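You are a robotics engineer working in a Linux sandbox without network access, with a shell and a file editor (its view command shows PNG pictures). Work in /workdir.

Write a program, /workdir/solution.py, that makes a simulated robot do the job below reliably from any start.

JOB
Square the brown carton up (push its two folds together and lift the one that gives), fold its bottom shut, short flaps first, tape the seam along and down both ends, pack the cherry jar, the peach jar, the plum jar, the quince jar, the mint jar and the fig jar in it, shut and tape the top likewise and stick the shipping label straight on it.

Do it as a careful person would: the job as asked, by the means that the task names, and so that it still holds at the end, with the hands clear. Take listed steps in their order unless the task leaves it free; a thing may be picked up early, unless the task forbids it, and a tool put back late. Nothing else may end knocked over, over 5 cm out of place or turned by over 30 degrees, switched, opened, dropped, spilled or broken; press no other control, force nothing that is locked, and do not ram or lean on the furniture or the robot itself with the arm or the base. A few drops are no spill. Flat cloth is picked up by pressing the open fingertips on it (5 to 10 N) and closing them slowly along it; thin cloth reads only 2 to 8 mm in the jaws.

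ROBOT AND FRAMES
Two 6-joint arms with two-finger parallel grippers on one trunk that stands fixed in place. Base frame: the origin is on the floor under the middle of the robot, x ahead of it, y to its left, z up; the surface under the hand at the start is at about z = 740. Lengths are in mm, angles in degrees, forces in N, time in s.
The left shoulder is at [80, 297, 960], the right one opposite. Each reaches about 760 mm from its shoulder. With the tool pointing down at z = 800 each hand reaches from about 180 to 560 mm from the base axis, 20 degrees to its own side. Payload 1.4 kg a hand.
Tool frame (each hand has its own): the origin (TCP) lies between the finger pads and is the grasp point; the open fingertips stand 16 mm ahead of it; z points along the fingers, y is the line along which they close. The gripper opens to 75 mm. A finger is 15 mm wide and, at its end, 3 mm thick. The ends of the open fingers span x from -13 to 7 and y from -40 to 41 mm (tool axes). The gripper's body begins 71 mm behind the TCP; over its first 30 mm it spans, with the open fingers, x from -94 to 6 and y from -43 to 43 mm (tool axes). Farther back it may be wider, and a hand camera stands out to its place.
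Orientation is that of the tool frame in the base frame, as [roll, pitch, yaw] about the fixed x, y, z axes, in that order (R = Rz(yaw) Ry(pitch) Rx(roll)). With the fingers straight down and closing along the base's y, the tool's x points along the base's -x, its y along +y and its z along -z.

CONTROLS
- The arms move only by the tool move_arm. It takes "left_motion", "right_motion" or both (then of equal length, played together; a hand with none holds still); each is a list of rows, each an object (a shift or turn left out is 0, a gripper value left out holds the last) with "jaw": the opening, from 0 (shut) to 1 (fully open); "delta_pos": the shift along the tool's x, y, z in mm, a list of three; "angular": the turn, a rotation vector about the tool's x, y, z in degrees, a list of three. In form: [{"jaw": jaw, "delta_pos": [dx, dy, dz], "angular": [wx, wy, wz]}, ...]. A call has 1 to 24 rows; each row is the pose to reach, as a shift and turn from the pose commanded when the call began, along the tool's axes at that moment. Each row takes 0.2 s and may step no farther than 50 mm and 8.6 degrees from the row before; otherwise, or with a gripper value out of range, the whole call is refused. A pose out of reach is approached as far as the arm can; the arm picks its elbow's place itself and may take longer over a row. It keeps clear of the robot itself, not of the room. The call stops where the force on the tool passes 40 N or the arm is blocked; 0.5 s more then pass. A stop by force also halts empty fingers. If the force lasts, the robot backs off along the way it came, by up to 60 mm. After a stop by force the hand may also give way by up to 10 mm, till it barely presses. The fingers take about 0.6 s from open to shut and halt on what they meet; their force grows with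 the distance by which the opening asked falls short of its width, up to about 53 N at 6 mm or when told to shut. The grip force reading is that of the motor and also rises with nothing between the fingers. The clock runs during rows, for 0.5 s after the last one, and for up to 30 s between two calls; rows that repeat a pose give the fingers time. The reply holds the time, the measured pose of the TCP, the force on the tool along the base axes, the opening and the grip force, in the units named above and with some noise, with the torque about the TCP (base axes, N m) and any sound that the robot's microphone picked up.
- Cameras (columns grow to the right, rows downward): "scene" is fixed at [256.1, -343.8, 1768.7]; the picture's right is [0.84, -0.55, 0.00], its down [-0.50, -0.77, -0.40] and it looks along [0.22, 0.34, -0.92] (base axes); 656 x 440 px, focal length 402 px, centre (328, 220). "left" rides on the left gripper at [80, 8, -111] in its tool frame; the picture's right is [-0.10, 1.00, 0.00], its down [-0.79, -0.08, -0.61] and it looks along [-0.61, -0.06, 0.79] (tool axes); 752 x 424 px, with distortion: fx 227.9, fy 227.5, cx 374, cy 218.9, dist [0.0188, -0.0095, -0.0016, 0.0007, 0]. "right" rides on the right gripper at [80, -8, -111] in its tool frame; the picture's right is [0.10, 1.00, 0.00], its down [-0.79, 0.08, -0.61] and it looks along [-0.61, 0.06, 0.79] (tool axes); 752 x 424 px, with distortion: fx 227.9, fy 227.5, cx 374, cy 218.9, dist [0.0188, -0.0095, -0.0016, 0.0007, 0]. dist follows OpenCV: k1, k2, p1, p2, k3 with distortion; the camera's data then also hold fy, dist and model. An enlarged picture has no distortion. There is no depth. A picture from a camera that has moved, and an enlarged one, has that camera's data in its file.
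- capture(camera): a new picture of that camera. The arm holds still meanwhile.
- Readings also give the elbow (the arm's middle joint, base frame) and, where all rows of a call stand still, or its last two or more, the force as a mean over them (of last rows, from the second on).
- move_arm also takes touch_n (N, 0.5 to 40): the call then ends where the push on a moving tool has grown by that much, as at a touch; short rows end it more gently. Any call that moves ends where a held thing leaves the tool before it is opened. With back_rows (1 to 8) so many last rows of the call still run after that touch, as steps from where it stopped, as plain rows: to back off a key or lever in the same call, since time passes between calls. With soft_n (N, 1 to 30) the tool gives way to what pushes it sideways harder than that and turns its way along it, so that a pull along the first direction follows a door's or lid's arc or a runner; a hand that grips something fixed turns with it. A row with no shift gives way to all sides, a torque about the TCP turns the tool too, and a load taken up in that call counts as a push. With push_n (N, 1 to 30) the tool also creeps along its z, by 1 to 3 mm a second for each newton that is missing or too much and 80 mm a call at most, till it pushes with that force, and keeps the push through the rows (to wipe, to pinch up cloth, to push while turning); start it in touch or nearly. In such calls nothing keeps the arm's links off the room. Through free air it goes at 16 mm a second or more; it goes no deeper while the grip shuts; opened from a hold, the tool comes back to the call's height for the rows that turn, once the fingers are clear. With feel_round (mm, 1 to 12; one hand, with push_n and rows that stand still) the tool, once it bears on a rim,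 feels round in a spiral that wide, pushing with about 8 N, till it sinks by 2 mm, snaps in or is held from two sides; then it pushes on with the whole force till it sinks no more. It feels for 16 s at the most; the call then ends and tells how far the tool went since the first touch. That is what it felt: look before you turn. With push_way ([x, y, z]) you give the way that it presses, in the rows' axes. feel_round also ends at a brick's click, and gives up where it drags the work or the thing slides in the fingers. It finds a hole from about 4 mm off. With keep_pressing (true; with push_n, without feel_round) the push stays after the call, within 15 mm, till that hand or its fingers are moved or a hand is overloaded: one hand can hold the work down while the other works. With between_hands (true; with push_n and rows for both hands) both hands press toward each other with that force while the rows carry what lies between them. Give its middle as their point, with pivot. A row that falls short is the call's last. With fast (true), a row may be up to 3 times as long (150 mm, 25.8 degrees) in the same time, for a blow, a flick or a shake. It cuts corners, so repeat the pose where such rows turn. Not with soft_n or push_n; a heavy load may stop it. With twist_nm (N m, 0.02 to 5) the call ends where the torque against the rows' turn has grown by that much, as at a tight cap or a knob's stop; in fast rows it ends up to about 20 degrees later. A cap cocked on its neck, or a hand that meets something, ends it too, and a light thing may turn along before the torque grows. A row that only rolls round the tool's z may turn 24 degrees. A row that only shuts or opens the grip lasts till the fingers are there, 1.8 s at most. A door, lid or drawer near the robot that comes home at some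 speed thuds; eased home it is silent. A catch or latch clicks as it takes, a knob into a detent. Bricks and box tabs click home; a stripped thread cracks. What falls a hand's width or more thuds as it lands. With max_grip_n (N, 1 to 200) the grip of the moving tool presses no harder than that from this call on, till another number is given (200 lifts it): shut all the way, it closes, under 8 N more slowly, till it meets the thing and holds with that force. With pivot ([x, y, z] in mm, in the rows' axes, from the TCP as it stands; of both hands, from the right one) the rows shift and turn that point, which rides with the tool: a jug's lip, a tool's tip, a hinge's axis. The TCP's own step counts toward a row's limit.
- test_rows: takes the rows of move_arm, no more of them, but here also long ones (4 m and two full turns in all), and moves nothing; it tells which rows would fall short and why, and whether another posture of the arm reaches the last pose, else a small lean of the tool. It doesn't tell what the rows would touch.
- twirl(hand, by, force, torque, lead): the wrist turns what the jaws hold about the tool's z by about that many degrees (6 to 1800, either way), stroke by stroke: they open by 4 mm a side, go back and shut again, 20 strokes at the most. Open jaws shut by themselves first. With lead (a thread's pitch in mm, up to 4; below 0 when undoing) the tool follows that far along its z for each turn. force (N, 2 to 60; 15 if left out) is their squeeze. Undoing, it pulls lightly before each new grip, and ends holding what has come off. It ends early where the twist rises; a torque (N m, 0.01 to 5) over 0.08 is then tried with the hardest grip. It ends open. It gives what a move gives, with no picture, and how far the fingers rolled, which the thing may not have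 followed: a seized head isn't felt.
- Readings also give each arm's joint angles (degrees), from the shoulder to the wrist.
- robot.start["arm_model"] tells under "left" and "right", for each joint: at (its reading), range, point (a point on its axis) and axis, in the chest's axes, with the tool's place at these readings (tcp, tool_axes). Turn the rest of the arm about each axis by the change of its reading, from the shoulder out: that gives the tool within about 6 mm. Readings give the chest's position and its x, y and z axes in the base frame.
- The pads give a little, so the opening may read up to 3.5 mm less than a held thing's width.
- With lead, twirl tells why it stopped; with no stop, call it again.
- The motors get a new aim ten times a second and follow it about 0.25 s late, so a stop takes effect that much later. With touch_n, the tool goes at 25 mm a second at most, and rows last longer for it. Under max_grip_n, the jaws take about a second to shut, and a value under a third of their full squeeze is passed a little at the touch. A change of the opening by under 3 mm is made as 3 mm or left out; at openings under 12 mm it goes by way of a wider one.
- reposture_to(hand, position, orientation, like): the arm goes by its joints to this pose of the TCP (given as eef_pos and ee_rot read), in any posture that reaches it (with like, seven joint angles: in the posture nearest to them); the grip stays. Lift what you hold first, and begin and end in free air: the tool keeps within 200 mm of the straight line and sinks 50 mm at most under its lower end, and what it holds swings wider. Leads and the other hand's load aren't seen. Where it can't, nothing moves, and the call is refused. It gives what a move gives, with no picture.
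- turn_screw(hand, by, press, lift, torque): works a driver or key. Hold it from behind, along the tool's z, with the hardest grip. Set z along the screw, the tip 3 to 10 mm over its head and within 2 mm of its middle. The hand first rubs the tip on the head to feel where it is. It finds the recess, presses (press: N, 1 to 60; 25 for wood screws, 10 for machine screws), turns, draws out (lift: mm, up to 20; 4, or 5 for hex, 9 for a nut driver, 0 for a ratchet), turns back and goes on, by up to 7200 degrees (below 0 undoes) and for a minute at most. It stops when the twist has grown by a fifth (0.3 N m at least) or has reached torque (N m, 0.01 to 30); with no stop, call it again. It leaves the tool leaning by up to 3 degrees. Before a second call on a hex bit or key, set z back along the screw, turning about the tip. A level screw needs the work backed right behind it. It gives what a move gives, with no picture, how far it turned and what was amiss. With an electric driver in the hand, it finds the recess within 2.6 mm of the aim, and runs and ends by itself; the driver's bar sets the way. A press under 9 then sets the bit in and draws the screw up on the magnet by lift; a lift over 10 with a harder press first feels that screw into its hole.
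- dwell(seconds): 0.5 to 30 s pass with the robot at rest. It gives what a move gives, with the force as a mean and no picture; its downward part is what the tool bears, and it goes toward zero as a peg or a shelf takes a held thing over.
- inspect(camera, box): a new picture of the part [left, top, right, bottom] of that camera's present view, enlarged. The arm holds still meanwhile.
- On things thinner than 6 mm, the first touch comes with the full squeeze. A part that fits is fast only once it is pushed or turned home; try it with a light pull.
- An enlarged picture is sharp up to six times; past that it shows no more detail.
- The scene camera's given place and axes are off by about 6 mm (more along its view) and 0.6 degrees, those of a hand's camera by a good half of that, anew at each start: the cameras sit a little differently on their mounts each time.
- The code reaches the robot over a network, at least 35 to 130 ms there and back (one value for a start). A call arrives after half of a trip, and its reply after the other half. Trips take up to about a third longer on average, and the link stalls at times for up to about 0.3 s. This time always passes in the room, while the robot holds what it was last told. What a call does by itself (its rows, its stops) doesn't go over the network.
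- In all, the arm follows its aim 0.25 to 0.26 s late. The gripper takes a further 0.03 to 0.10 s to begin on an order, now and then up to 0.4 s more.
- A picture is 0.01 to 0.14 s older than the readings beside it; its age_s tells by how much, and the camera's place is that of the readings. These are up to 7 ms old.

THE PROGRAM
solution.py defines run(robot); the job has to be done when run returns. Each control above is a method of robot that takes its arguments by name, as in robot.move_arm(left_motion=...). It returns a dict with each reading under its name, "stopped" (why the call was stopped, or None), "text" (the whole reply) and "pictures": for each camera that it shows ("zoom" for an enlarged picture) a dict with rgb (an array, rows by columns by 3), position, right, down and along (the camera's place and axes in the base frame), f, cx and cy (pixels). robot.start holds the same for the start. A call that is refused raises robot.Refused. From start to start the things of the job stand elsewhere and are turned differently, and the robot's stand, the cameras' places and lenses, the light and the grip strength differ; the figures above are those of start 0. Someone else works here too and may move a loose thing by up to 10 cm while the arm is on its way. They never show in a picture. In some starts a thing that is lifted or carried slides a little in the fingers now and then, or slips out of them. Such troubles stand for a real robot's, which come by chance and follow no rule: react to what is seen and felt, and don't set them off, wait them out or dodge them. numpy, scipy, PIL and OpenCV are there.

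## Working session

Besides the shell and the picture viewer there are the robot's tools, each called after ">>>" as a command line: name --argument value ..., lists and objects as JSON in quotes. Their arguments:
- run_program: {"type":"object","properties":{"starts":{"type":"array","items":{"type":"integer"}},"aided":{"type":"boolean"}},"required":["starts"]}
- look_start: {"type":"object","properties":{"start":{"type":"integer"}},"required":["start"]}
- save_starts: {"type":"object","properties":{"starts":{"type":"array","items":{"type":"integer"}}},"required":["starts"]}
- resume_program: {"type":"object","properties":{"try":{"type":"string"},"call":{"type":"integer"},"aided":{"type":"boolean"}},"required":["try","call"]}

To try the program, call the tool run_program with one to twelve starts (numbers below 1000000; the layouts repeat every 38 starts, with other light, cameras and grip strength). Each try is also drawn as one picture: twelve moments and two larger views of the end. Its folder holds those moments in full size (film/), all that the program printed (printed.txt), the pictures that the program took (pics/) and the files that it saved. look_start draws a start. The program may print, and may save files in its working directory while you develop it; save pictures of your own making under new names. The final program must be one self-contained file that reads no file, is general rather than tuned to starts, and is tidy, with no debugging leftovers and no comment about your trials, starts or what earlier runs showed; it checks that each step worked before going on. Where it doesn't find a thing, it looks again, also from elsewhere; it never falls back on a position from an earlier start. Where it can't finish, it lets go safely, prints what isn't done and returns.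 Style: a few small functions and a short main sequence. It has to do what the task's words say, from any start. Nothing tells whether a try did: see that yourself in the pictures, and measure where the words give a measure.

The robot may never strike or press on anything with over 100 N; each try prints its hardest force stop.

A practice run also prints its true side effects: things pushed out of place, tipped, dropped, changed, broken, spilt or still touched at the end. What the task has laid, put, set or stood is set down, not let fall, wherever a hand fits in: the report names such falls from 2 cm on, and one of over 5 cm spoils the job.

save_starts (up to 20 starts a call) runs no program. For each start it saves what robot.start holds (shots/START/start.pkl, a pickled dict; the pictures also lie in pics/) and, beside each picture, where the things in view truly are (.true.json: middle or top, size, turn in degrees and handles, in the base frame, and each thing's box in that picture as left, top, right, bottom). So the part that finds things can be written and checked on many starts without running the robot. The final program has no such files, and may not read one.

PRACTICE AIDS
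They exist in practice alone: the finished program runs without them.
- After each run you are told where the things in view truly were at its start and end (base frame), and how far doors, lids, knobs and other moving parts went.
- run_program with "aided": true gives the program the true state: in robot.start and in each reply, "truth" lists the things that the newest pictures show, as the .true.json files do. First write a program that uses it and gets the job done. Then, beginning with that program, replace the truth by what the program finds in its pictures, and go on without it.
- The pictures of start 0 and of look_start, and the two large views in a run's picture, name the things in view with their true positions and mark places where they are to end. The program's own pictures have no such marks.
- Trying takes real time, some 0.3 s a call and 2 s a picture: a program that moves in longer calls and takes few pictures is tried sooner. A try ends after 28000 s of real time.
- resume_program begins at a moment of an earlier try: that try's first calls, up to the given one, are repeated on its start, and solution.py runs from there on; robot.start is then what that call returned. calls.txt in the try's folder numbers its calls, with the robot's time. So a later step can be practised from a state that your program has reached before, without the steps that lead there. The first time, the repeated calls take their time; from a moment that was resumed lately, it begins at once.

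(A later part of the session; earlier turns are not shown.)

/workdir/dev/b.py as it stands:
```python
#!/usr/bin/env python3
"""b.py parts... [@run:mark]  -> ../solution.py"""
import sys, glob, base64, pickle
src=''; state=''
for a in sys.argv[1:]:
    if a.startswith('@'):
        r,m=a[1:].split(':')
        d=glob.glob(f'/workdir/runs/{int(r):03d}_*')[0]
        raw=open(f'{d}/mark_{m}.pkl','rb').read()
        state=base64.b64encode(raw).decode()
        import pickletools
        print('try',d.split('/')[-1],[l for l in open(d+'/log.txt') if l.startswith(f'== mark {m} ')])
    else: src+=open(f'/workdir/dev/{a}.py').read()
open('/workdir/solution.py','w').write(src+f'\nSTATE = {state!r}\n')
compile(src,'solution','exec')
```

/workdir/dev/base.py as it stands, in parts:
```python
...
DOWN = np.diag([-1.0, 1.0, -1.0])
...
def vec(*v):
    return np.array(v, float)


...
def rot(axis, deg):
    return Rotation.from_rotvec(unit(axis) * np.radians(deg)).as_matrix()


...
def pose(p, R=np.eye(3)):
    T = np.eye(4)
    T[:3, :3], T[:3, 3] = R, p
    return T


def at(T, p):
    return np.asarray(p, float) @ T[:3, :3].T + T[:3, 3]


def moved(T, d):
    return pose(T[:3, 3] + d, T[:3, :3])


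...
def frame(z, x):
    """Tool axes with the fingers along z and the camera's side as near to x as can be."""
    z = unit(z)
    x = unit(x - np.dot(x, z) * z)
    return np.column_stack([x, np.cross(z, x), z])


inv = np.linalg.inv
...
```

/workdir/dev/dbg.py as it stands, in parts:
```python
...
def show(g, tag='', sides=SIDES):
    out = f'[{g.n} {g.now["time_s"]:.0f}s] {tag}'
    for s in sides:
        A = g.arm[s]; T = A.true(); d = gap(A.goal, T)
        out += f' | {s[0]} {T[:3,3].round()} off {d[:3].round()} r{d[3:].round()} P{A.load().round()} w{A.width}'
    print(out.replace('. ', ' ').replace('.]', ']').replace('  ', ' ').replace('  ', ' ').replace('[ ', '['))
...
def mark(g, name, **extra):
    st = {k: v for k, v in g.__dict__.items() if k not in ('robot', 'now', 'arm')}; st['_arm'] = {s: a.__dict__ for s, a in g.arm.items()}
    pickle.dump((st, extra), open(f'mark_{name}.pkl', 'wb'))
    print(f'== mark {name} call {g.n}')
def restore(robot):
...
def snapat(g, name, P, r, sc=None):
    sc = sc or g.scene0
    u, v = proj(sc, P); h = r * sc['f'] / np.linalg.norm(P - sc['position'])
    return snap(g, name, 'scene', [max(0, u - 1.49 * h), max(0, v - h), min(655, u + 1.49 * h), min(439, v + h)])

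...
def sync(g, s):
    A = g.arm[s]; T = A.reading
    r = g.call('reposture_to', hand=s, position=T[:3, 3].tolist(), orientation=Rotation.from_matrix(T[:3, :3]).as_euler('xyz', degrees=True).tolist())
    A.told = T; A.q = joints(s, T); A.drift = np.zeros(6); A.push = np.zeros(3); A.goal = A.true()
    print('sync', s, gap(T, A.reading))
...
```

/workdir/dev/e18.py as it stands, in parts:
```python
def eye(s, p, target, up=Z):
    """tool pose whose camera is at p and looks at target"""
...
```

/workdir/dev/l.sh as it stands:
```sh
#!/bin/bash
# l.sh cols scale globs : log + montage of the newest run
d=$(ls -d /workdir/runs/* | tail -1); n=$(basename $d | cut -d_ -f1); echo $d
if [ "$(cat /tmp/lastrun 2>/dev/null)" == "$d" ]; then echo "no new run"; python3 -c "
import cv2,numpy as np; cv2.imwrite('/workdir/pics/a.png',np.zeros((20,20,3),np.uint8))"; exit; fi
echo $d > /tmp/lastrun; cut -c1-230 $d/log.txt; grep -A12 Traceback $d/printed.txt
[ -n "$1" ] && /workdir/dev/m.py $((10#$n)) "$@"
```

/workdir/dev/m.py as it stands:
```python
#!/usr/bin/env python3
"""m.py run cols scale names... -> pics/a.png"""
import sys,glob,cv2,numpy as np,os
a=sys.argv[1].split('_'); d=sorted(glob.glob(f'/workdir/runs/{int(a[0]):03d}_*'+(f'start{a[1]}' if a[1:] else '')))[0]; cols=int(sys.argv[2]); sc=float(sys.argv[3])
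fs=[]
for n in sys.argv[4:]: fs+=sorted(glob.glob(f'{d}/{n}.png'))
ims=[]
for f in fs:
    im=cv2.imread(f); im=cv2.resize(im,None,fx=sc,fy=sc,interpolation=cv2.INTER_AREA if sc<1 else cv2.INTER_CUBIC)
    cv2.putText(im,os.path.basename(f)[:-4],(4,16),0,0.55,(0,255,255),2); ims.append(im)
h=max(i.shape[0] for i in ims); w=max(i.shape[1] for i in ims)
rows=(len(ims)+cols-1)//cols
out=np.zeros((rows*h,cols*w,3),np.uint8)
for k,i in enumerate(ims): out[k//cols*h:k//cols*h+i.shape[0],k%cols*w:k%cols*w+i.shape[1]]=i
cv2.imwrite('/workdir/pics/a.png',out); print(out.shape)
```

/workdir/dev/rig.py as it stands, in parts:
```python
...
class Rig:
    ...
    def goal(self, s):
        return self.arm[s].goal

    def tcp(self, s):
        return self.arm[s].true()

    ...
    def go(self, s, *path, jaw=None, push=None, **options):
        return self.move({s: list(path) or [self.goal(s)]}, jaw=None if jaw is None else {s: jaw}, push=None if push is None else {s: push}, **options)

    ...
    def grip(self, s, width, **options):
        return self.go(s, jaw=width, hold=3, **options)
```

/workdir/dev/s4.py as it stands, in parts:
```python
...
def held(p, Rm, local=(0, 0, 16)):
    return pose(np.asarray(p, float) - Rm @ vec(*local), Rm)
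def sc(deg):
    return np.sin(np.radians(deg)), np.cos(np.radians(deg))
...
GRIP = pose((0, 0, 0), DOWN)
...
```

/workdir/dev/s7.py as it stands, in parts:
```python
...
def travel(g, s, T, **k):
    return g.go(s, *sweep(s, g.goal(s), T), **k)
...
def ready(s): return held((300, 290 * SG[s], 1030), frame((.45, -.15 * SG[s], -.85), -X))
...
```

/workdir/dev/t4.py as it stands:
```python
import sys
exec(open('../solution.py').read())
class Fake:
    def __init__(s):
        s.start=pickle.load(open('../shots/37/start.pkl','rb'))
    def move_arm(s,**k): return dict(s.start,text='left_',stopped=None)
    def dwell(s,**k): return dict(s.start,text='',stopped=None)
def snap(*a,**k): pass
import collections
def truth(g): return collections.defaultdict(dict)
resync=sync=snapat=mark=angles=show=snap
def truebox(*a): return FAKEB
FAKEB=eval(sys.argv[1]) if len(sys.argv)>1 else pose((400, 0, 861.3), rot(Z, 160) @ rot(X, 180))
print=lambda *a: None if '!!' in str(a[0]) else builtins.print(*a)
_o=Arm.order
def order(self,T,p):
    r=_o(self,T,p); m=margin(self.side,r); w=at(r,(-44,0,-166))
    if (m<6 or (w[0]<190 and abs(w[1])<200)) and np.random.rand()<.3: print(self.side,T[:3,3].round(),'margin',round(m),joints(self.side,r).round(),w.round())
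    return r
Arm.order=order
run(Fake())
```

View /workdir/pics/a.png

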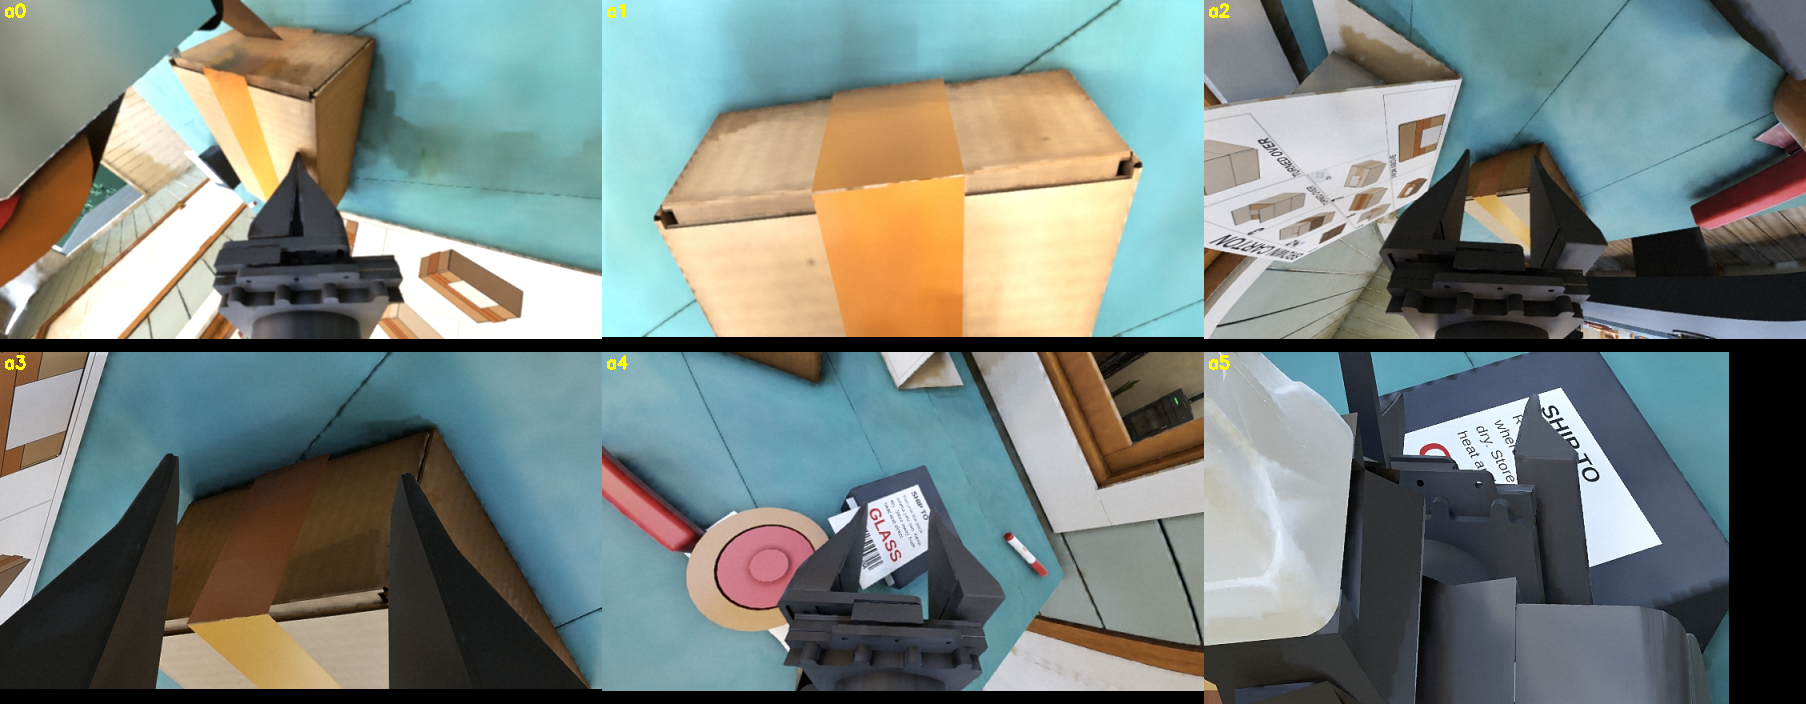

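```bash
cd /workdir/dev
cat > e19.py <<'EOF'
def nip(pitch, flip=1):
    si, co = sc(pitch)
    return frame((co, 0, -si), flip * Y)
def run(robot):
    g, ex = restore(robot); W = ex['W']; A = g.arm[R]
    Lb = pose((468, -390, 815))
    def lab(n, p=None):
        snapat(g, n, g.tcp(R)[:3, 3] + (30, 0, 0), 90); t = truth(g).get('shipping label', {}); print(n, t.get('centre'), t.get('size'), t.get('yaw'), t.get('tilt'), t.get('foot_top_z')); show(g, n, [R])
    # the parked gun is in the way: shift it
    Gp = pose((330, -250, 761), rot(Z, -70)); up = lambda z: Gp @ pose((0, 0, z)) @ GRIP
    travel(g, R, up(90), jaw=55); g.go(R, up(0), step=15); g.grip(R, 0); A.burden = (4.5, at(inv(GRIP), (125, 15, 8))); g.go(R, up(100), step=15)
    Gp = pose((300, -190, 761), rot(Z, -5))
    g.go(R, up(100)); g.go(R, up(15), step=15); g.go(R, up(-1), step=4); A.burden = (0, vec(0, 0, 0)); g.grip(R, 50); g.go(R, up(130))
    mark(g, 'clear', W=W)
    T = lambda x, z=0: Lb @ held((x, 0, z), nip(20, -1))
    travel(g, R, T(-40, 90), jaw=30); g.go(R, T(-30, 5), step=15); lab('a0'); snap(g, 'c0', R)
    g.go(R, T(18, -2), step=8); lab('a1'); g.grip(R, 0); lab('a2'); snap(g, 'c2', R)
    g.go(R, T(18, 15), step=4); lab('a3'); g.go(R, T(22, 40), step=5); lab('a4'); g.go(R, T(25, 80), step=8); lab('a5');  g.go(R, T(0, 150), step=12); lab('a6'); snap(g, 'c6', R)
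    mark(g, 'label', W=W)
EOF
./b.py base rig calv dbg s4 s5 s6 s7 s8 e19 @54:parked;  python3 t4.py "pose((495,-26,787.2),rot(Z,-26))" | grep -v "^[0-9t]" | tail -22
```

```text
try 054_start37 ['== mark parked call 489\n']
right [ 413. -390.  910.] margin 5 [-15.  -3. 170. -62.  74. -97.] [ 243. -349.  978.]
right [ 415. -390.  896.] margin 4 [-15.   5. 171. -70.  74. -96.] [ 245. -348.  962.]
right [ 420. -390.  854.] margin 1 [-14.  29. 170. -87.  76. -96.] [ 249. -347.  913.]
a0 None None None None None
right [ 444. -390.  822.] margin 0 [-12.  42. 163. -88.  78. -93.] [ 270. -346.  876.]
right [ 450. -390.  821.] margin 0 [-12.  42. 161. -88.  78. -93.] [ 278. -347.  877.]
a1 None None None None None
a2 None None None None None
a3 None None None None None
right [ 472. -390.  840.] margin 4 [-11.  34. 158. -84.  79. -93.] [ 301. -347.  904.]
right [ 472. -390.  844.] margin 5 [-11.  33. 158. -83.  79. -93.] [ 302. -347.  908.]
a4 None None None None None
a5 None None None None None
a6 None None None None None
```

```bash
cd /workdir/dev; sed -i 's/nip(20, -1)/nip(32, -1)/; s/T(18, -2)/T(15, -8)/' e19.py;  ./b.py base rig calv dbg s4 s5 s6 s7 s8 e19 @54:parked;  python3 t4.py "pose((495,-26,787.2),rot(Z,-26))" | grep -v "^[0-9ta]" | tail -22
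```

```text
try 054_start37 ['== mark parked call 489\n']
```

>>> resume_program --try "054_start37" --call 489 --aided true

```text
start 37: the program ran to its end; ended at 1067 s after 29 calls; force stops 1, the hardest at 54 N; side effects: post label is still touched; picture: runs/055_start37/film.png
truly, at the start (base frame, mm): brown carton middle [440.0, 110.0, 742.0], turned -90.0 degrees; cherry jar middle [634.0, 268.0, 770.0], turned 34.0 degrees; brown carton inside top [400.0, 110.0, 818.0], turned -90.0 degrees; peach jar middle [479.0, 336.0, 770.0], turned -90.0 degrees; plum jar middle [425.0, 478.0, 770.0], turned -170.0 degrees; quince jar middle [345.0, 316.0, 770.0], turned 68.0 degrees; mint jar middle [628.0, 180.0, 770.0], turned 109.0 degrees; fig jar middle [629.0, 368.0, 770.0], turned 34.0 degrees; shipping label middle [525.0, -390.0, 815.0], turned -90.0 degrees; brown carton back bottom flap middle [356.0, -40.0, 751.0], turned to 0.0 degrees (shut 90.0, open 0.0); brown carton right bottom flap middle [360.0, -75.0, 744.0], turned to -0.0 degrees (shut 90.0, open 0.0); brown carton left bottom flap middle [360.0, 145.0, 748.0], turned to 0.0 degrees (shut 90.0, open 0.0); brown carton front bottom flap middle [356.0, 110.0, 742.0], turned to 0.0 degrees (shut 90.0, open 0.0); brown carton back wall middle [440.0, -40.0, 751.0], turned to 178.0 degrees (shut 90.0, open 0.0); brown carton right wall middle [440.0, -75.0, 744.0], turned to 2.0 degrees (shut 90.0, open 0.0); brown carton left wall middle [440.0, 145.0, 748.0], turned to 2.0 degrees (shut 90.0, open 0.0)
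truly, at the end (base frame, mm): brown carton middle [524.0, 44.0, 787.0], turned -27.0 degrees; shipping label middle [494.0, -384.0, 932.0], turned -87.0 degrees; label feeder middle [551.0, -390.0, 777.0], turned -90.0 degrees; red tape gun middle [406.0, -176.0, 769.0], turned -4.0 degrees; brown carton back wall middle [455.0, -94.0, 787.0], turned to 90.3 degrees (shut 90.0, open 0.0); brown carton back top flap middle [472.0, -60.0, 833.0], turned to 90.1 degrees (shut 90.0, open 0.0); brown carton right top flap middle [555.0, -59.0, 829.0], turned to 89.9 degrees (shut 90.0, open 0.0); brown carton left top flap middle [424.0, 9.0, 829.0], turned to 89.9 degrees (shut 90.0, open 0.0); brown carton left wall middle [390.0, 26.0, 787.0], turned to 89.7 degrees (shut 90.0, open 0.0); brown carton right wall middle [589.0, -76.0, 787.0], turned to 89.7 degrees (shut 90.0, open 0.0); brown carton front top flap middle [507.0, 10.0, 833.0], turned to 90.2 degrees (shut 90.0, open 0.0)
truly, parts that move: brown carton back bottom flap turns from 90 (shut) to 0 (open) degrees: 0 at the start, 0 to 0 on the way, 0 at the end; brown carton right bottom flap turns from 90 (shut) to 0 (open) degrees: -0 at the start, -0 to -0 on the way, -0 at the end; brown carton left bottom flap turns from 90 (shut) to 0 (open) degrees: 0 at the start, 0 to 0 on the way, 0 at the end; brown carton front bottom flap turns from 90 (shut) to 0 (open) degrees: 0 at the start, 0 to 0 on the way, 0 at the end; brown carton back wall turns from 90 (shut) to 0 (open) degrees: 178 at the start, 90.3 to 178 on the way, 90.3 at the end; brown carton right wall turns from 90 (shut) to 0 (open) degrees: 2 at the start, 2 to 89.7 on the way, 89.7 at the end; brown carton left wall turns from 90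 (shut) to 0 (open) degrees: 2 at the start, 2 to 89.7 on the way, 89.7 at the end; brown carton front top flap turns from 90 (shut) to 0 (open) degrees: 90.2 at the start, 90.2 to 90.2 on the way, 90.2 at the end
```

```bash
cd /workdir/dev; ./l.sh 4 0.7 'a?' 'c?'
```

```text
/workdir/runs/055_start37
== mark clear call 499
a0 [525.0, -390.0, 815.0] [76.0, 114.0, 0.0] -90.0 0 [814.0, 816.0]
[503 1056s] a0 | r [422 -389 823] off [-2 1 -5] r[-0 1 0] P[-5 1 5] w29.7
a1 [525.0, -390.0, 815.0] [76.0, 114.0, 0.0] -90.0 0 [814.0, 816.0]
[506 1058s] a1 | r [469 -391 814] off [-1 -1 -1] r[0 0 -1] P[3 -1 -3] w29.7
   >> ['stopped in row 1 (right hand): the force on the tool passed its limit at 54 N (the readings are from after the stop); the commanded pose is now the measured one']
a2 [530.0, -390.0, 824.0] [76.0, 114.0, 0.0] -89.0 14 [815.0, 833.0]
[508 1059s] a2 | r [477 -393 831] off [0 0 0] r[0 0 0] P[0 -0 -0] w0.3
a3 [525.0, -385.0, 827.0] [76.0, 114.0, 0.0] -88.0 3 [815.0, 839.0]
[511 1060s] a3 | r [473 -389 836] off [0 1 -2] r[0 0 -0] P[-4 2 2] w0.3
a4 [525.0, -383.0, 836.0] [76.0, 114.0, 0.0] -88.0 20 [815.0, 858.0]
[513 1062s] a4 | r [474 -386 854] off [-2 4 -9] r[1 2 1] P[-12 3 8] w0.3
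a5 [519.0, -383.0, 858.0] [76.0, 114.0, 0.0] -88.0 45 [819.0, 898.0]
[515 1064s] a5 | r [478 -388 894] off [-1 2 -9] r[1 2 1] P[-25 6 15] w0.3
a6 [496.0, -384.0, 934.0] [76.0, 114.0, 0.0] -87.0 45 [895.0, 973.0]
[517 1066s] a6 | r [456 -390 968] off [1 -0 -5] r[0 1 1] P[-26 6 14] w0.3
== mark label call 518
(924, 2104, 3)
```

View /workdir/pics/a.png

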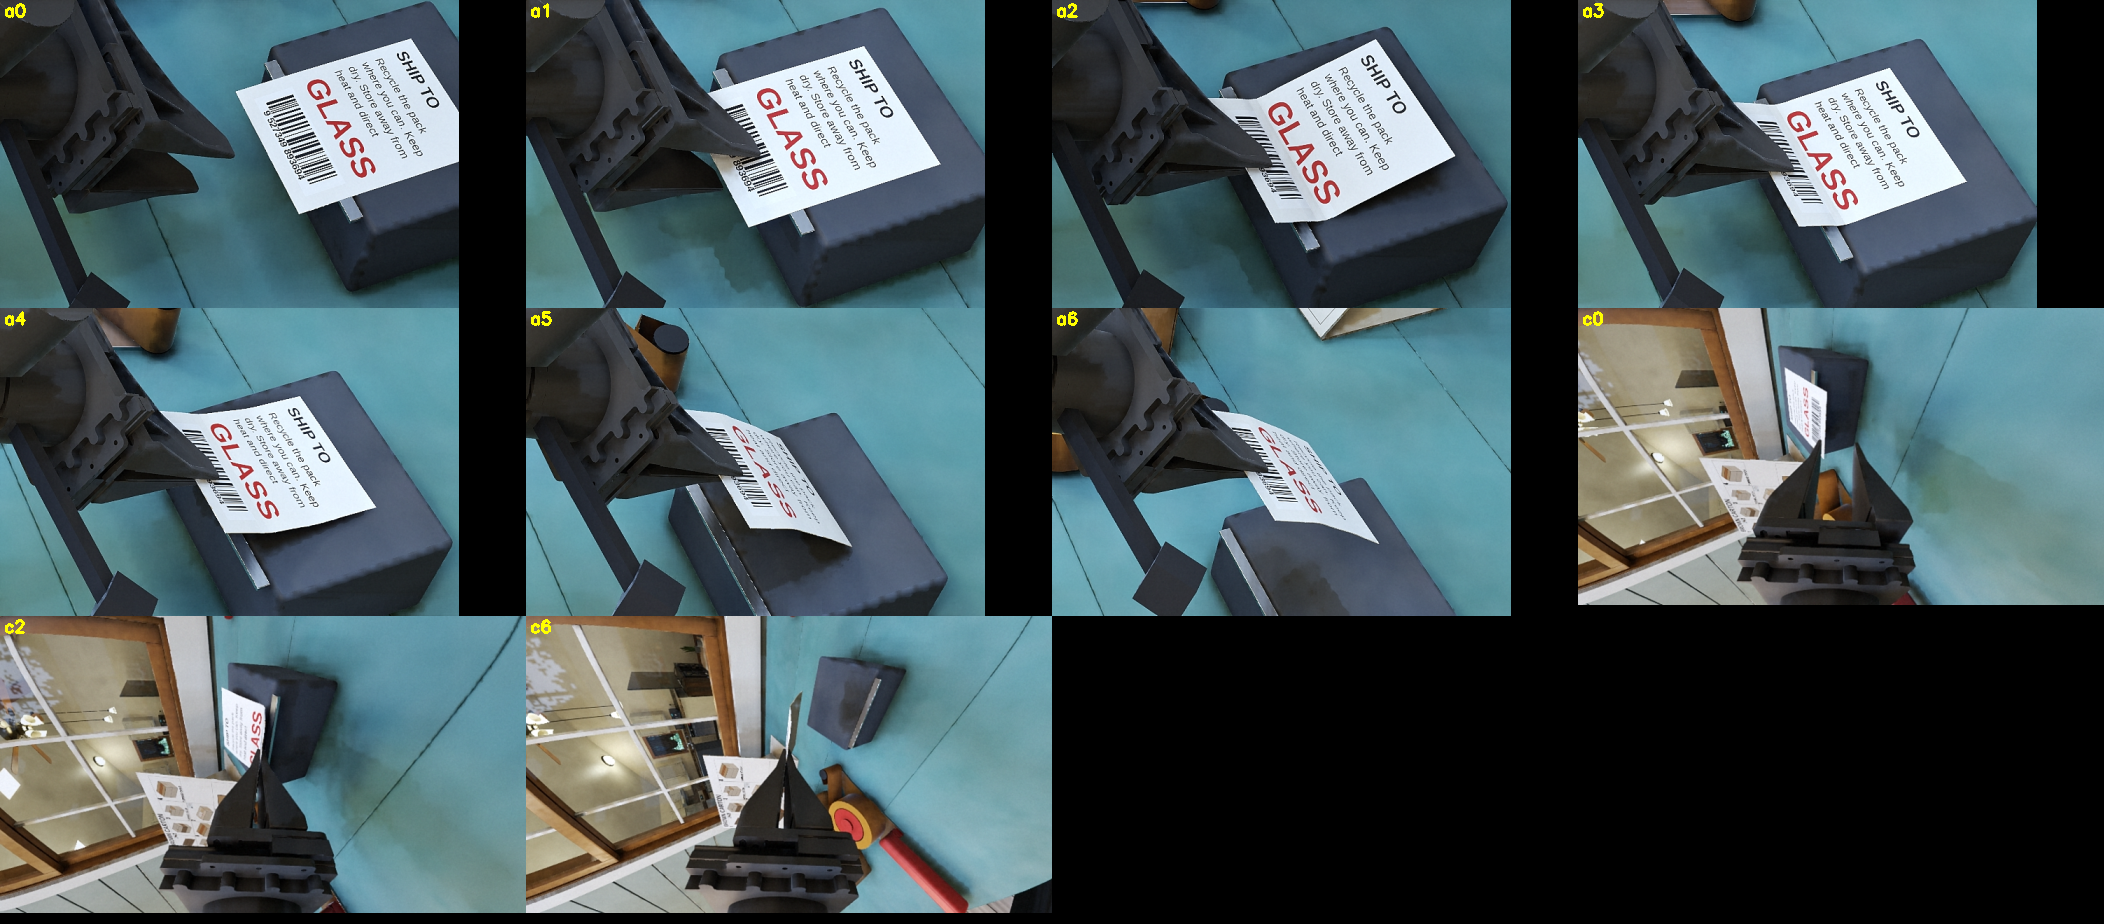

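```bash
cd /workdir/dev
cat > e20.py <<'EOF'
def nip(pitch, flip=-1):
    si, co = sc(pitch)
    return frame((co, 0, -si), flip * Y)
def run(robot):
    g, ex = restore(robot); W = ex['W']; A = g.arm[R]
    sync(g, R)
    def lab(n):
        snapat(g, n, at(W, (0, -37, 60)), 90); t = truth(g).get('shipping label', {}); print(n, at(inv(W), t.get('centre', (0, 0, 0))), t.get('yaw'), t.get('tilt'), t.get('foot_top_z')); show(g, n, [R])
    T = lambda u, z, p=30: W @ held((u, -43, 49.5 + z), nip(p))
    dab = lambda u, z, v=-37: W @ held((u, v, 49.5 + z), rot(X, -40) @ rot(Y, -15) @ DOWN)
    g.go(R, moved(g.goal(R), (0, 0, 20))); travel(g, R, T(0, 110)); lab('a0')
    for k, (u, z) in enumerate([(0, 68), (-6, 58), (-16, 45), (-25, 28), (-31, 10)]):
        g.go(R, T(u, z), step=5); lab(f'a{k + 1}')
    mark(g, 'laid', W=W)
    travel(g, L, dab(38, 50), jaw=0); g.go(L, dab(38, 5), step=10); g.go(L, dab(38, 0), push=(0, 0, -10), step=4); lab('b0'); show(g, 'dab')
    g.go(R, T(-31, 16), jaw=12); lab('b1'); g.go(R, T(-45, 22), step=4); lab('b2'); g.go(R, T(-70, 30), step=5); lab('b3'); g.go(R, T(-120, 90), step=15); lab('b4')
    mark(g, 'free', W=W)
    for u in (0, -38):
        g.go(L, moved(g.goal(L), (0, 0, 15)), dab(u, 15), push=(0, 0, 0), step=8); g.go(L, dab(u, 0), push=(0, 0, -10), step=4); lab(f'c{-u}')
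    g.go(L, dab(-38, 60), push=(0, 0, 0)); travel(g, L, ready(L)); lab('c9')
EOF
./b.py base rig calv dbg s4 s5 s6 s7 s8 e20 @55:label;  python3 t4.py "pose((495,-26,787.2),rot(Z,-26))" | grep -v "^[0-9tabc]" | tail -22
```

```text
try 055_start37 ['== mark label call 518\n']Traceback (most recent call last):
  File "/workdir/dev/t4.py", line 21, in <module>
    run(Fake())
    ~~~^^^^^^^^
  File "<string>", line 597, in run
  File "<string>", line 498, in travel
  File "<string>", line 443, in sweep
TypeError: unsupported operand type(s) for -: 'NoneType' and 'float'
```

>>> resume_program --try "055_start37" --call 518 --aided true

```text
start 37: the program crashed; ended at 1081 s after 14 calls; force stops 1, the hardest at 54 N; side effects: post label is still touched; picture: runs/056_start37/film.png
truly, at the start (base frame, mm): brown carton middle [440.0, 110.0, 742.0], turned -90.0 degrees; cherry jar middle [634.0, 268.0, 770.0], turned 34.0 degrees; brown carton inside top [400.0, 110.0, 818.0], turned -90.0 degrees; peach jar middle [479.0, 336.0, 770.0], turned -90.0 degrees; plum jar middle [425.0, 478.0, 770.0], turned -170.0 degrees; quince jar middle [345.0, 316.0, 770.0], turned 68.0 degrees; mint jar middle [628.0, 180.0, 770.0], turned 109.0 degrees; fig jar middle [629.0, 368.0, 770.0], turned 34.0 degrees; shipping label middle [525.0, -390.0, 815.0], turned -90.0 degrees; brown carton back bottom flap middle [356.0, -40.0, 751.0], turned to 0.0 degrees (shut 90.0, open 0.0); brown carton right bottom flap middle [360.0, -75.0, 744.0], turned to -0.0 degrees (shut 90.0, open 0.0); brown carton left bottom flap middle [360.0, 145.0, 748.0], turned to 0.0 degrees (shut 90.0, open 0.0); brown carton front bottom flap middle [356.0,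 110.0, 742.0], turned to 0.0 degrees (shut 90.0, open 0.0); brown carton back wall middle [440.0, -40.0, 751.0], turned to 178.0 degrees (shut 90.0, open 0.0); brown carton right wall middle [440.0, -75.0, 744.0], turned to 2.0 degrees (shut 90.0, open 0.0); brown carton left wall middle [440.0, 145.0, 748.0], turned to 2.0 degrees (shut 90.0, open 0.0)
truly, at the end (base frame, mm): brown carton middle [524.0, 44.0, 787.0], turned -27.0 degrees; shipping label middle [480.0, -63.0, 847.0], turned -116.0 degrees; brown carton back top flap middle [472.0, -60.0, 833.0], turned to 90.1 degrees (shut 90.0, open 0.0); brown carton left top flap middle [424.0, 9.0, 829.0], turned to 89.9 degrees (shut 90.0, open 0.0); brown carton back wall middle [455.0, -94.0, 787.0], turned to 90.3 degrees (shut 90.0, open 0.0); brown carton front top flap middle [507.0, 9.0, 833.0], turned to 90.2 degrees (shut 90.0, open 0.0); brown carton left wall middle [390.0, 26.0, 787.0], turned to 89.7 degrees (shut 90.0, open 0.0); brown carton right top flap middle [555.0, -59.0, 829.0], turned to 89.9 degrees (shut 90.0, open 0.0); red tape gun middle [406.0, -176.0, 769.0], turned -4.0 degrees; brown carton right wall middle [589.0, -76.0, 787.0], turned to 89.7 degrees (shut 90.0, open 0.0); leaflet middle [789.0, 50.0, 873.0], turned -90.0 degrees; label feeder middle [551.0, -390.0, 777.0], turned -90.0 degrees
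truly, parts that move: brown carton back bottom flap turns from 90 (shut) to 0 (open) degrees: 0 at the start, 0 to 90 on the way, 90 at the end; brown carton right bottom flap turns from 90 (shut) to 0 (open) degrees: -0 at the start, -0 to -0 on the way, -0 at the end; brown carton left bottom flap turns from 90 (shut) to 0 (open) degrees: 0 at the start, 0 to 0 on the way, 0 at the end; brown carton front bottom flap turns from 90 (shut) to 0 (open) degrees: 0 at the start, 0 to 0 on the way, 0 at the end; brown carton back wall turns from 90 (shut) to 0 (open) degrees: 178 at the start, 90.3 to 178 on the way, 90.3 at the end; brown carton right wall turns from 90 (shut) to 0 (open) degrees: 2 at the start, 2 to 89.7 on the way, 89.7 at the end; brown carton left wall turns from 90 (shut) to 0 (open) degrees: 2 at the start, 2 to 89.7 on the way, 89.7 at the end; brown carton back top flap turns from 90 (shut) to 0 (open) degrees: 90.1 at the start, 90.1 to 90.1 on the way, 90.1 at the end
Traceback (most recent call last):
  File "solution.py", line 597, in run
    travel(g, L, dab(38, 50), jaw=0); g.go(L, dab(38, 5), step=10); g.go(L, dab(38, 0), push=(0, 0, -10), step=4); lab('b0'); show(g, 'dab')
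    ~~~~~~^^^^^^^^^^^^^^^^^^^^^^^^^^
  File "solution.py", line 498, in travel
    return g.go(s, *sweep(s, g.goal(s), T), **k)
                    ~~~~~^^^^^^^^^^^^^^^^^
  File "solution.py", line 443, in sweep
    return [chain(s, a + (b - a) * k / n)[2] for k in range(1, n + 1)]
                          ~~^~~
TypeError: unsupported operand type(s) for -: 'NoneType' and 'float'
```

```bash
cd /workdir/dev; ./l.sh 5 0.55 'a?' 'b?' 'c*'
```

```text
/workdir/runs/056_start37
sync right [-0.9  0.9 -2.   0.1  0.6 -0. ]
a0 [ 21.9 -39.6 134. ] -116.0 44 [884.0, 959.0]
[522 1072s] a0 | r [454 -53 954] off [-3 4 -1] r[0 0 0] P[2 -2 -1] w0.3
a1 [ 26.3 -37.4  93. ] -116.0 43 [843.0, 917.0]
[524 1075s] a1 | r [456 -56 913] off [-1 1 0] r[1 -1 -1] P[2 -0 -0] w0.3
a2 [ 23.2 -37.8  84. ] -116.0 41 [835.0, 907.0]
[526 1076s] a2 | r [453 -52 902] off [1 2 -0] r[1 -1 -0] P[1 -0 0] w0.3
a3 [ 17.8 -38.3  77. ] -116.0 32 [835.0, 894.0]
[528 1078s] a3 | r [444 -48 890] off [0 2 0] r[1 -1 -0] P[1 -0 -0] w0.3
a4 [ 12.9 -37.5  69. ] -116.0 21 [835.0, 877.0]
[530 1079s] a4 | r [435 -43 873] off [0 3 0] r[1 -1 -0] P[2 -1 -1] w0.3
a5 [  8.9 -38.4  60. ] -116.0 6 [835.0, 859.0]
[532 1080s] a5 | r [432 -42 856] off [2 1 1] r[1 -1 -0] P[0 -0 -0] w0.3
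== mark laid call 532
Traceback (most recent call last):
  File "solution.py", line 597, in run
    travel(g, L, dab(38, 50), jaw=0); g.go(L, dab(38, 5), step=10); g.go(L, dab(38, 0), push=(0, 0, -10), step=4); lab('b0'); show(g, 'dab')
    ~~~~~~^^^^^^^^^^^^^^^^^^^^^^^^^^
  File "solution.py", line 498, in travel
    return g.go(s, *sweep(s, g.goal(s), T), **k)
                    ~~~~~^^^^^^^^^^^^^^^^^
  File "solution.py", line 443, in sweep
    return [chain(s, a + (b - a) * k / n)[2] for k in range(1, n + 1)]
(484, 1805, 3)
```

View /workdir/pics/a.png

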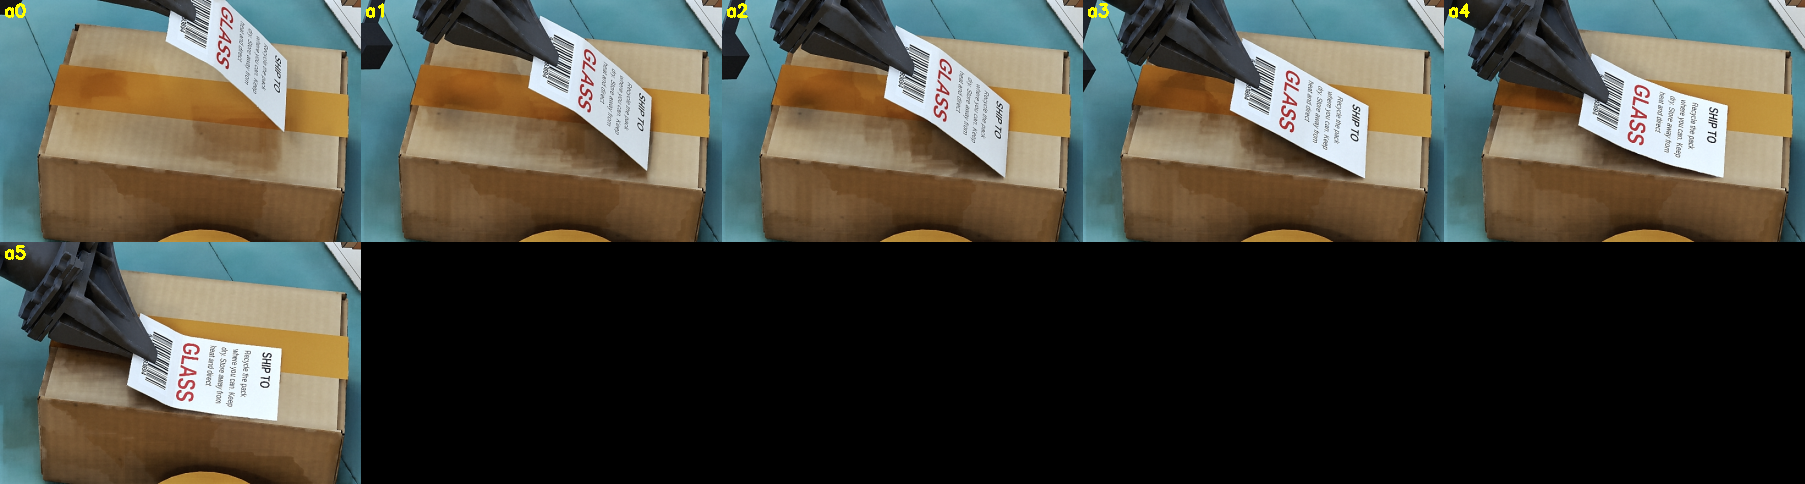

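```bash
cd /workdir/dev; cat > e20.py <<'EOF'
def nip(pitch, flip=-1):
    si, co = sc(pitch)
    return frame((co, 0, -si), flip * Y)
def run(robot):
    g, ex = restore(robot); W = ex['W']; A = g.arm[R]
    def lab(n):
        snapat(g, n, at(W, (0, -37, 60)), 90); t = truth(g).get('shipping label', {}); print(n, at(inv(W), t.get('centre', (0, 0, 0))), t.get('yaw'), t.get('tilt'), t.get('foot_top_z')); show(g, n, [R])
    T = lambda u, z, p=30: W @ held((u, -43, 49.5 + z), nip(p))
    dab = lambda u, z, v=-37: W @ held((u, v, 49.5 + z), rot(X, 20) @ rot(Y, -25) @ DOWN)
    g.go(R, T(-33, 5), step=3); lab('b0')
    g.go(R, T(-35, 11), jaw=12, hold=2); lab('b1'); g.go(R, T(-47, 17), step=4); lab('b2'); g.go(R, T(-70, 25), step=5); lab('b3'); g.go(R, T(-100, 70), step=15); lab('b4')
    mark(g, 'free', W=W)
    travel(g, R, dab(38, 50), jaw=0)
    for k, u in enumerate((38, 0, -38)):
        g.go(R, moved(g.goal(R), (0, 0, 15)), dab(u, 15), push=(0, 0, 0), step=8); g.go(R, dab(u, 0), push=(0, 0, -10), step=4); lab(f'c{k}')
    g.go(R, dab(-38, 60), push=(0, 0, 0)); travel(g, R, held((300, -400, 1030), frame((.45, 0, -.85), -X))); lab('c9')
EOF
./b.py base rig calv dbg s4 s5 s6 s7 s8 e20 @56:laid;  python3 t4.py "pose((495,-26,787.2),rot(Z,-26))" | grep -v "^[0-9tabc]" | tail -22
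```

```text
try 056_start37 ['== mark laid call 532\n']
```

>>> resume_program --try "056_start37" --call 532 --aided true

```text
start 37: the program ran to its end; ended at 1110 s after 23 calls; force stops 0; side effects: none; picture: runs/057_start37/film.png
truly, at the start (base frame, mm): brown carton middle [440.0, 110.0, 742.0], turned -90.0 degrees; cherry jar middle [634.0, 268.0, 770.0], turned 34.0 degrees; brown carton inside top [400.0, 110.0, 818.0], turned -90.0 degrees; peach jar middle [479.0, 336.0, 770.0], turned -90.0 degrees; plum jar middle [425.0, 478.0, 770.0], turned -170.0 degrees; quince jar middle [345.0, 316.0, 770.0], turned 68.0 degrees; mint jar middle [628.0, 180.0, 770.0], turned 109.0 degrees; fig jar middle [629.0, 368.0, 770.0], turned 34.0 degrees; shipping label middle [525.0, -390.0, 815.0], turned -90.0 degrees; brown carton back bottom flap middle [356.0, -40.0, 751.0], turned to 0.0 degrees (shut 90.0, open 0.0); brown carton right bottom flap middle [360.0, -75.0, 744.0], turned to -0.0 degrees (shut 90.0, open 0.0); brown carton left bottom flap middle [360.0, 145.0, 748.0], turned to 0.0 degrees (shut 90.0, open 0.0); brown carton front bottom flap middle [356.0, 110.0, 742.0], turned to 0.0 degrees (shut 90.0, open 0.0); brown carton back wall middle [440.0, -40.0, 751.0], turned to 178.0 degrees (shut 90.0, open 0.0); brown carton right wall middle [440.0, -75.0, 744.0], turned to 2.0 degrees (shut 90.0, open 0.0); brown carton left wall middle [440.0, 145.0, 748.0], turned to 2.0 degrees (shut 90.0, open 0.0)
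truly, at the end (base frame, mm): brown carton middle [524.0, 44.0, 787.0], turned -27.0 degrees; shipping label middle [478.0, -62.0, 835.0], turned -116.0 degrees; label feeder middle [551.0, -390.0, 777.0], turned -90.0 degrees; brown carton left top flap middle [424.0, 8.0, 829.0], turned to 89.9 degrees (shut 90.0, open 0.0); red tape gun middle [406.0, -176.0, 769.0], turned -4.0 degrees; brown carton left wall middle [390.0, 26.0, 787.0], turned to 89.7 degrees (shut 90.0, open 0.0); brown carton front top flap middle [507.0, 10.0, 833.0], turned to 90.2 degrees (shut 90.0, open 0.0); brown carton back wall middle [455.0, -94.0, 787.0], turned to 90.3 degrees (shut 90.0, open 0.0); brown carton back top flap middle [472.0, -60.0, 833.0], turned to 90.1 degrees (shut 90.0, open 0.0)
truly, parts that move: brown carton back bottom flap turns from 90 (shut) to 0 (open) degrees: 0 at the start, 0 to 0 on the way, 0 at the end; brown carton right bottom flap turns from 90 (shut) to 0 (open) degrees: -0 at the start, -0 to -0 on the way, -0 at the end; brown carton left bottom flap turns from 90 (shut) to 0 (open) degrees: 0 at the start, 0 to 0 on the way, 0 at the end; brown carton front bottom flap turns from 90 (shut) to 0 (open) degrees: 0 at the start, 0 to 0 on the way, 0 at the end; brown carton back wall turns from 90 (shut) to 0 (open) degrees: 178 at the start, 90.3 to 178 on the way, 90.3 at the end; brown carton right wall turns from 90 (shut) to 0 (open) degrees: 2 at the start, 2 to 89.7 on the way, 89.7 at the end; brown carton left wall turns from 90 (shut) to 0 (open) degrees: 2 at the start, 2 to 89.7 on the way, 89.7 at the end; brown carton back top flap turns from 90 (shut) to 0 (open) degrees: 90.1 at the start, 90.1 to 90.1 on the way, 90.1 at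 the end
```

```bash
cd /workdir/dev; ./l.sh 5 0.55 'b?' 'c*'
```

```text
/workdir/runs/057_start37
b0 [  8.9 -38.4  58. ] -116.0 2 [835.0, 855.0]
[534 1082s] b0 | r [432 -41 852] off [4 1 2] r[0 -2 -0] P[-3 1 0] w0.3
b1 [  8.  -38.8  57. ] -116.0 9 [835.0, 853.0]
[536 1083s] b1 | r [428 -44 858] off [2 -3 2] r[-1 -2 -1] P[-4 1 2] w12.3
b2 [  6.7 -38.4  48. ] -116.0 0 [835.0, 835.0]
[538 1084s] b2 | r [416 -37 864] off [0 -2 3] r[-1 -1 -0] P[-2 0 1] w12.3
b3 [  6.7 -38.4  48. ] -116.0 0 [835.0, 835.0]
[540 1086s] b3 | r [394 -25 868] off [-2 -0 -1] r[-0 -0 -0] P[-2 0 2] w12.3
b4 [  6.7 -38.4  48. ] -116.0 0 [835.0, 835.0]
[542 1088s] b4 | r [366 -10 915] off [-3 1 0] r[0 -1 0] P[-1 -1 2] w12.3
== mark free call 542
c0 [  6.7 -38.4  48. ] -116.0 0 [835.0, 835.0]
[546 1097s] c0 | r [493 -78 847] off [-6 -2 -3] r[1 2 -1] P[5 3 -14] w0.0
c1 [  6.7 -38.4  48. ] -116.0 0 [835.0, 835.0]
[549 1100s] c1 | r [462 -64 847] off [-3 -5 -3] r[-1 1 -1] P[4 2 -13] w0.0
c2 [  6.7 -38.4  48. ] -116.0 0 [835.0, 835.0]
[552 1104s] c2 | r [424 -49 848] off [-7 -7 -3] r[-1 1 -1] P[7 4 -17] w0.0
c9 [  6.7 -38.4  48. ] -116.0 0 [835.0, 835.0]
[555 1110s] c9 | r [294 -399 1043] off [2 1 -1] r[0 -0 -1] P[-3 1 5] w0.0
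(484, 1805, 3)
```

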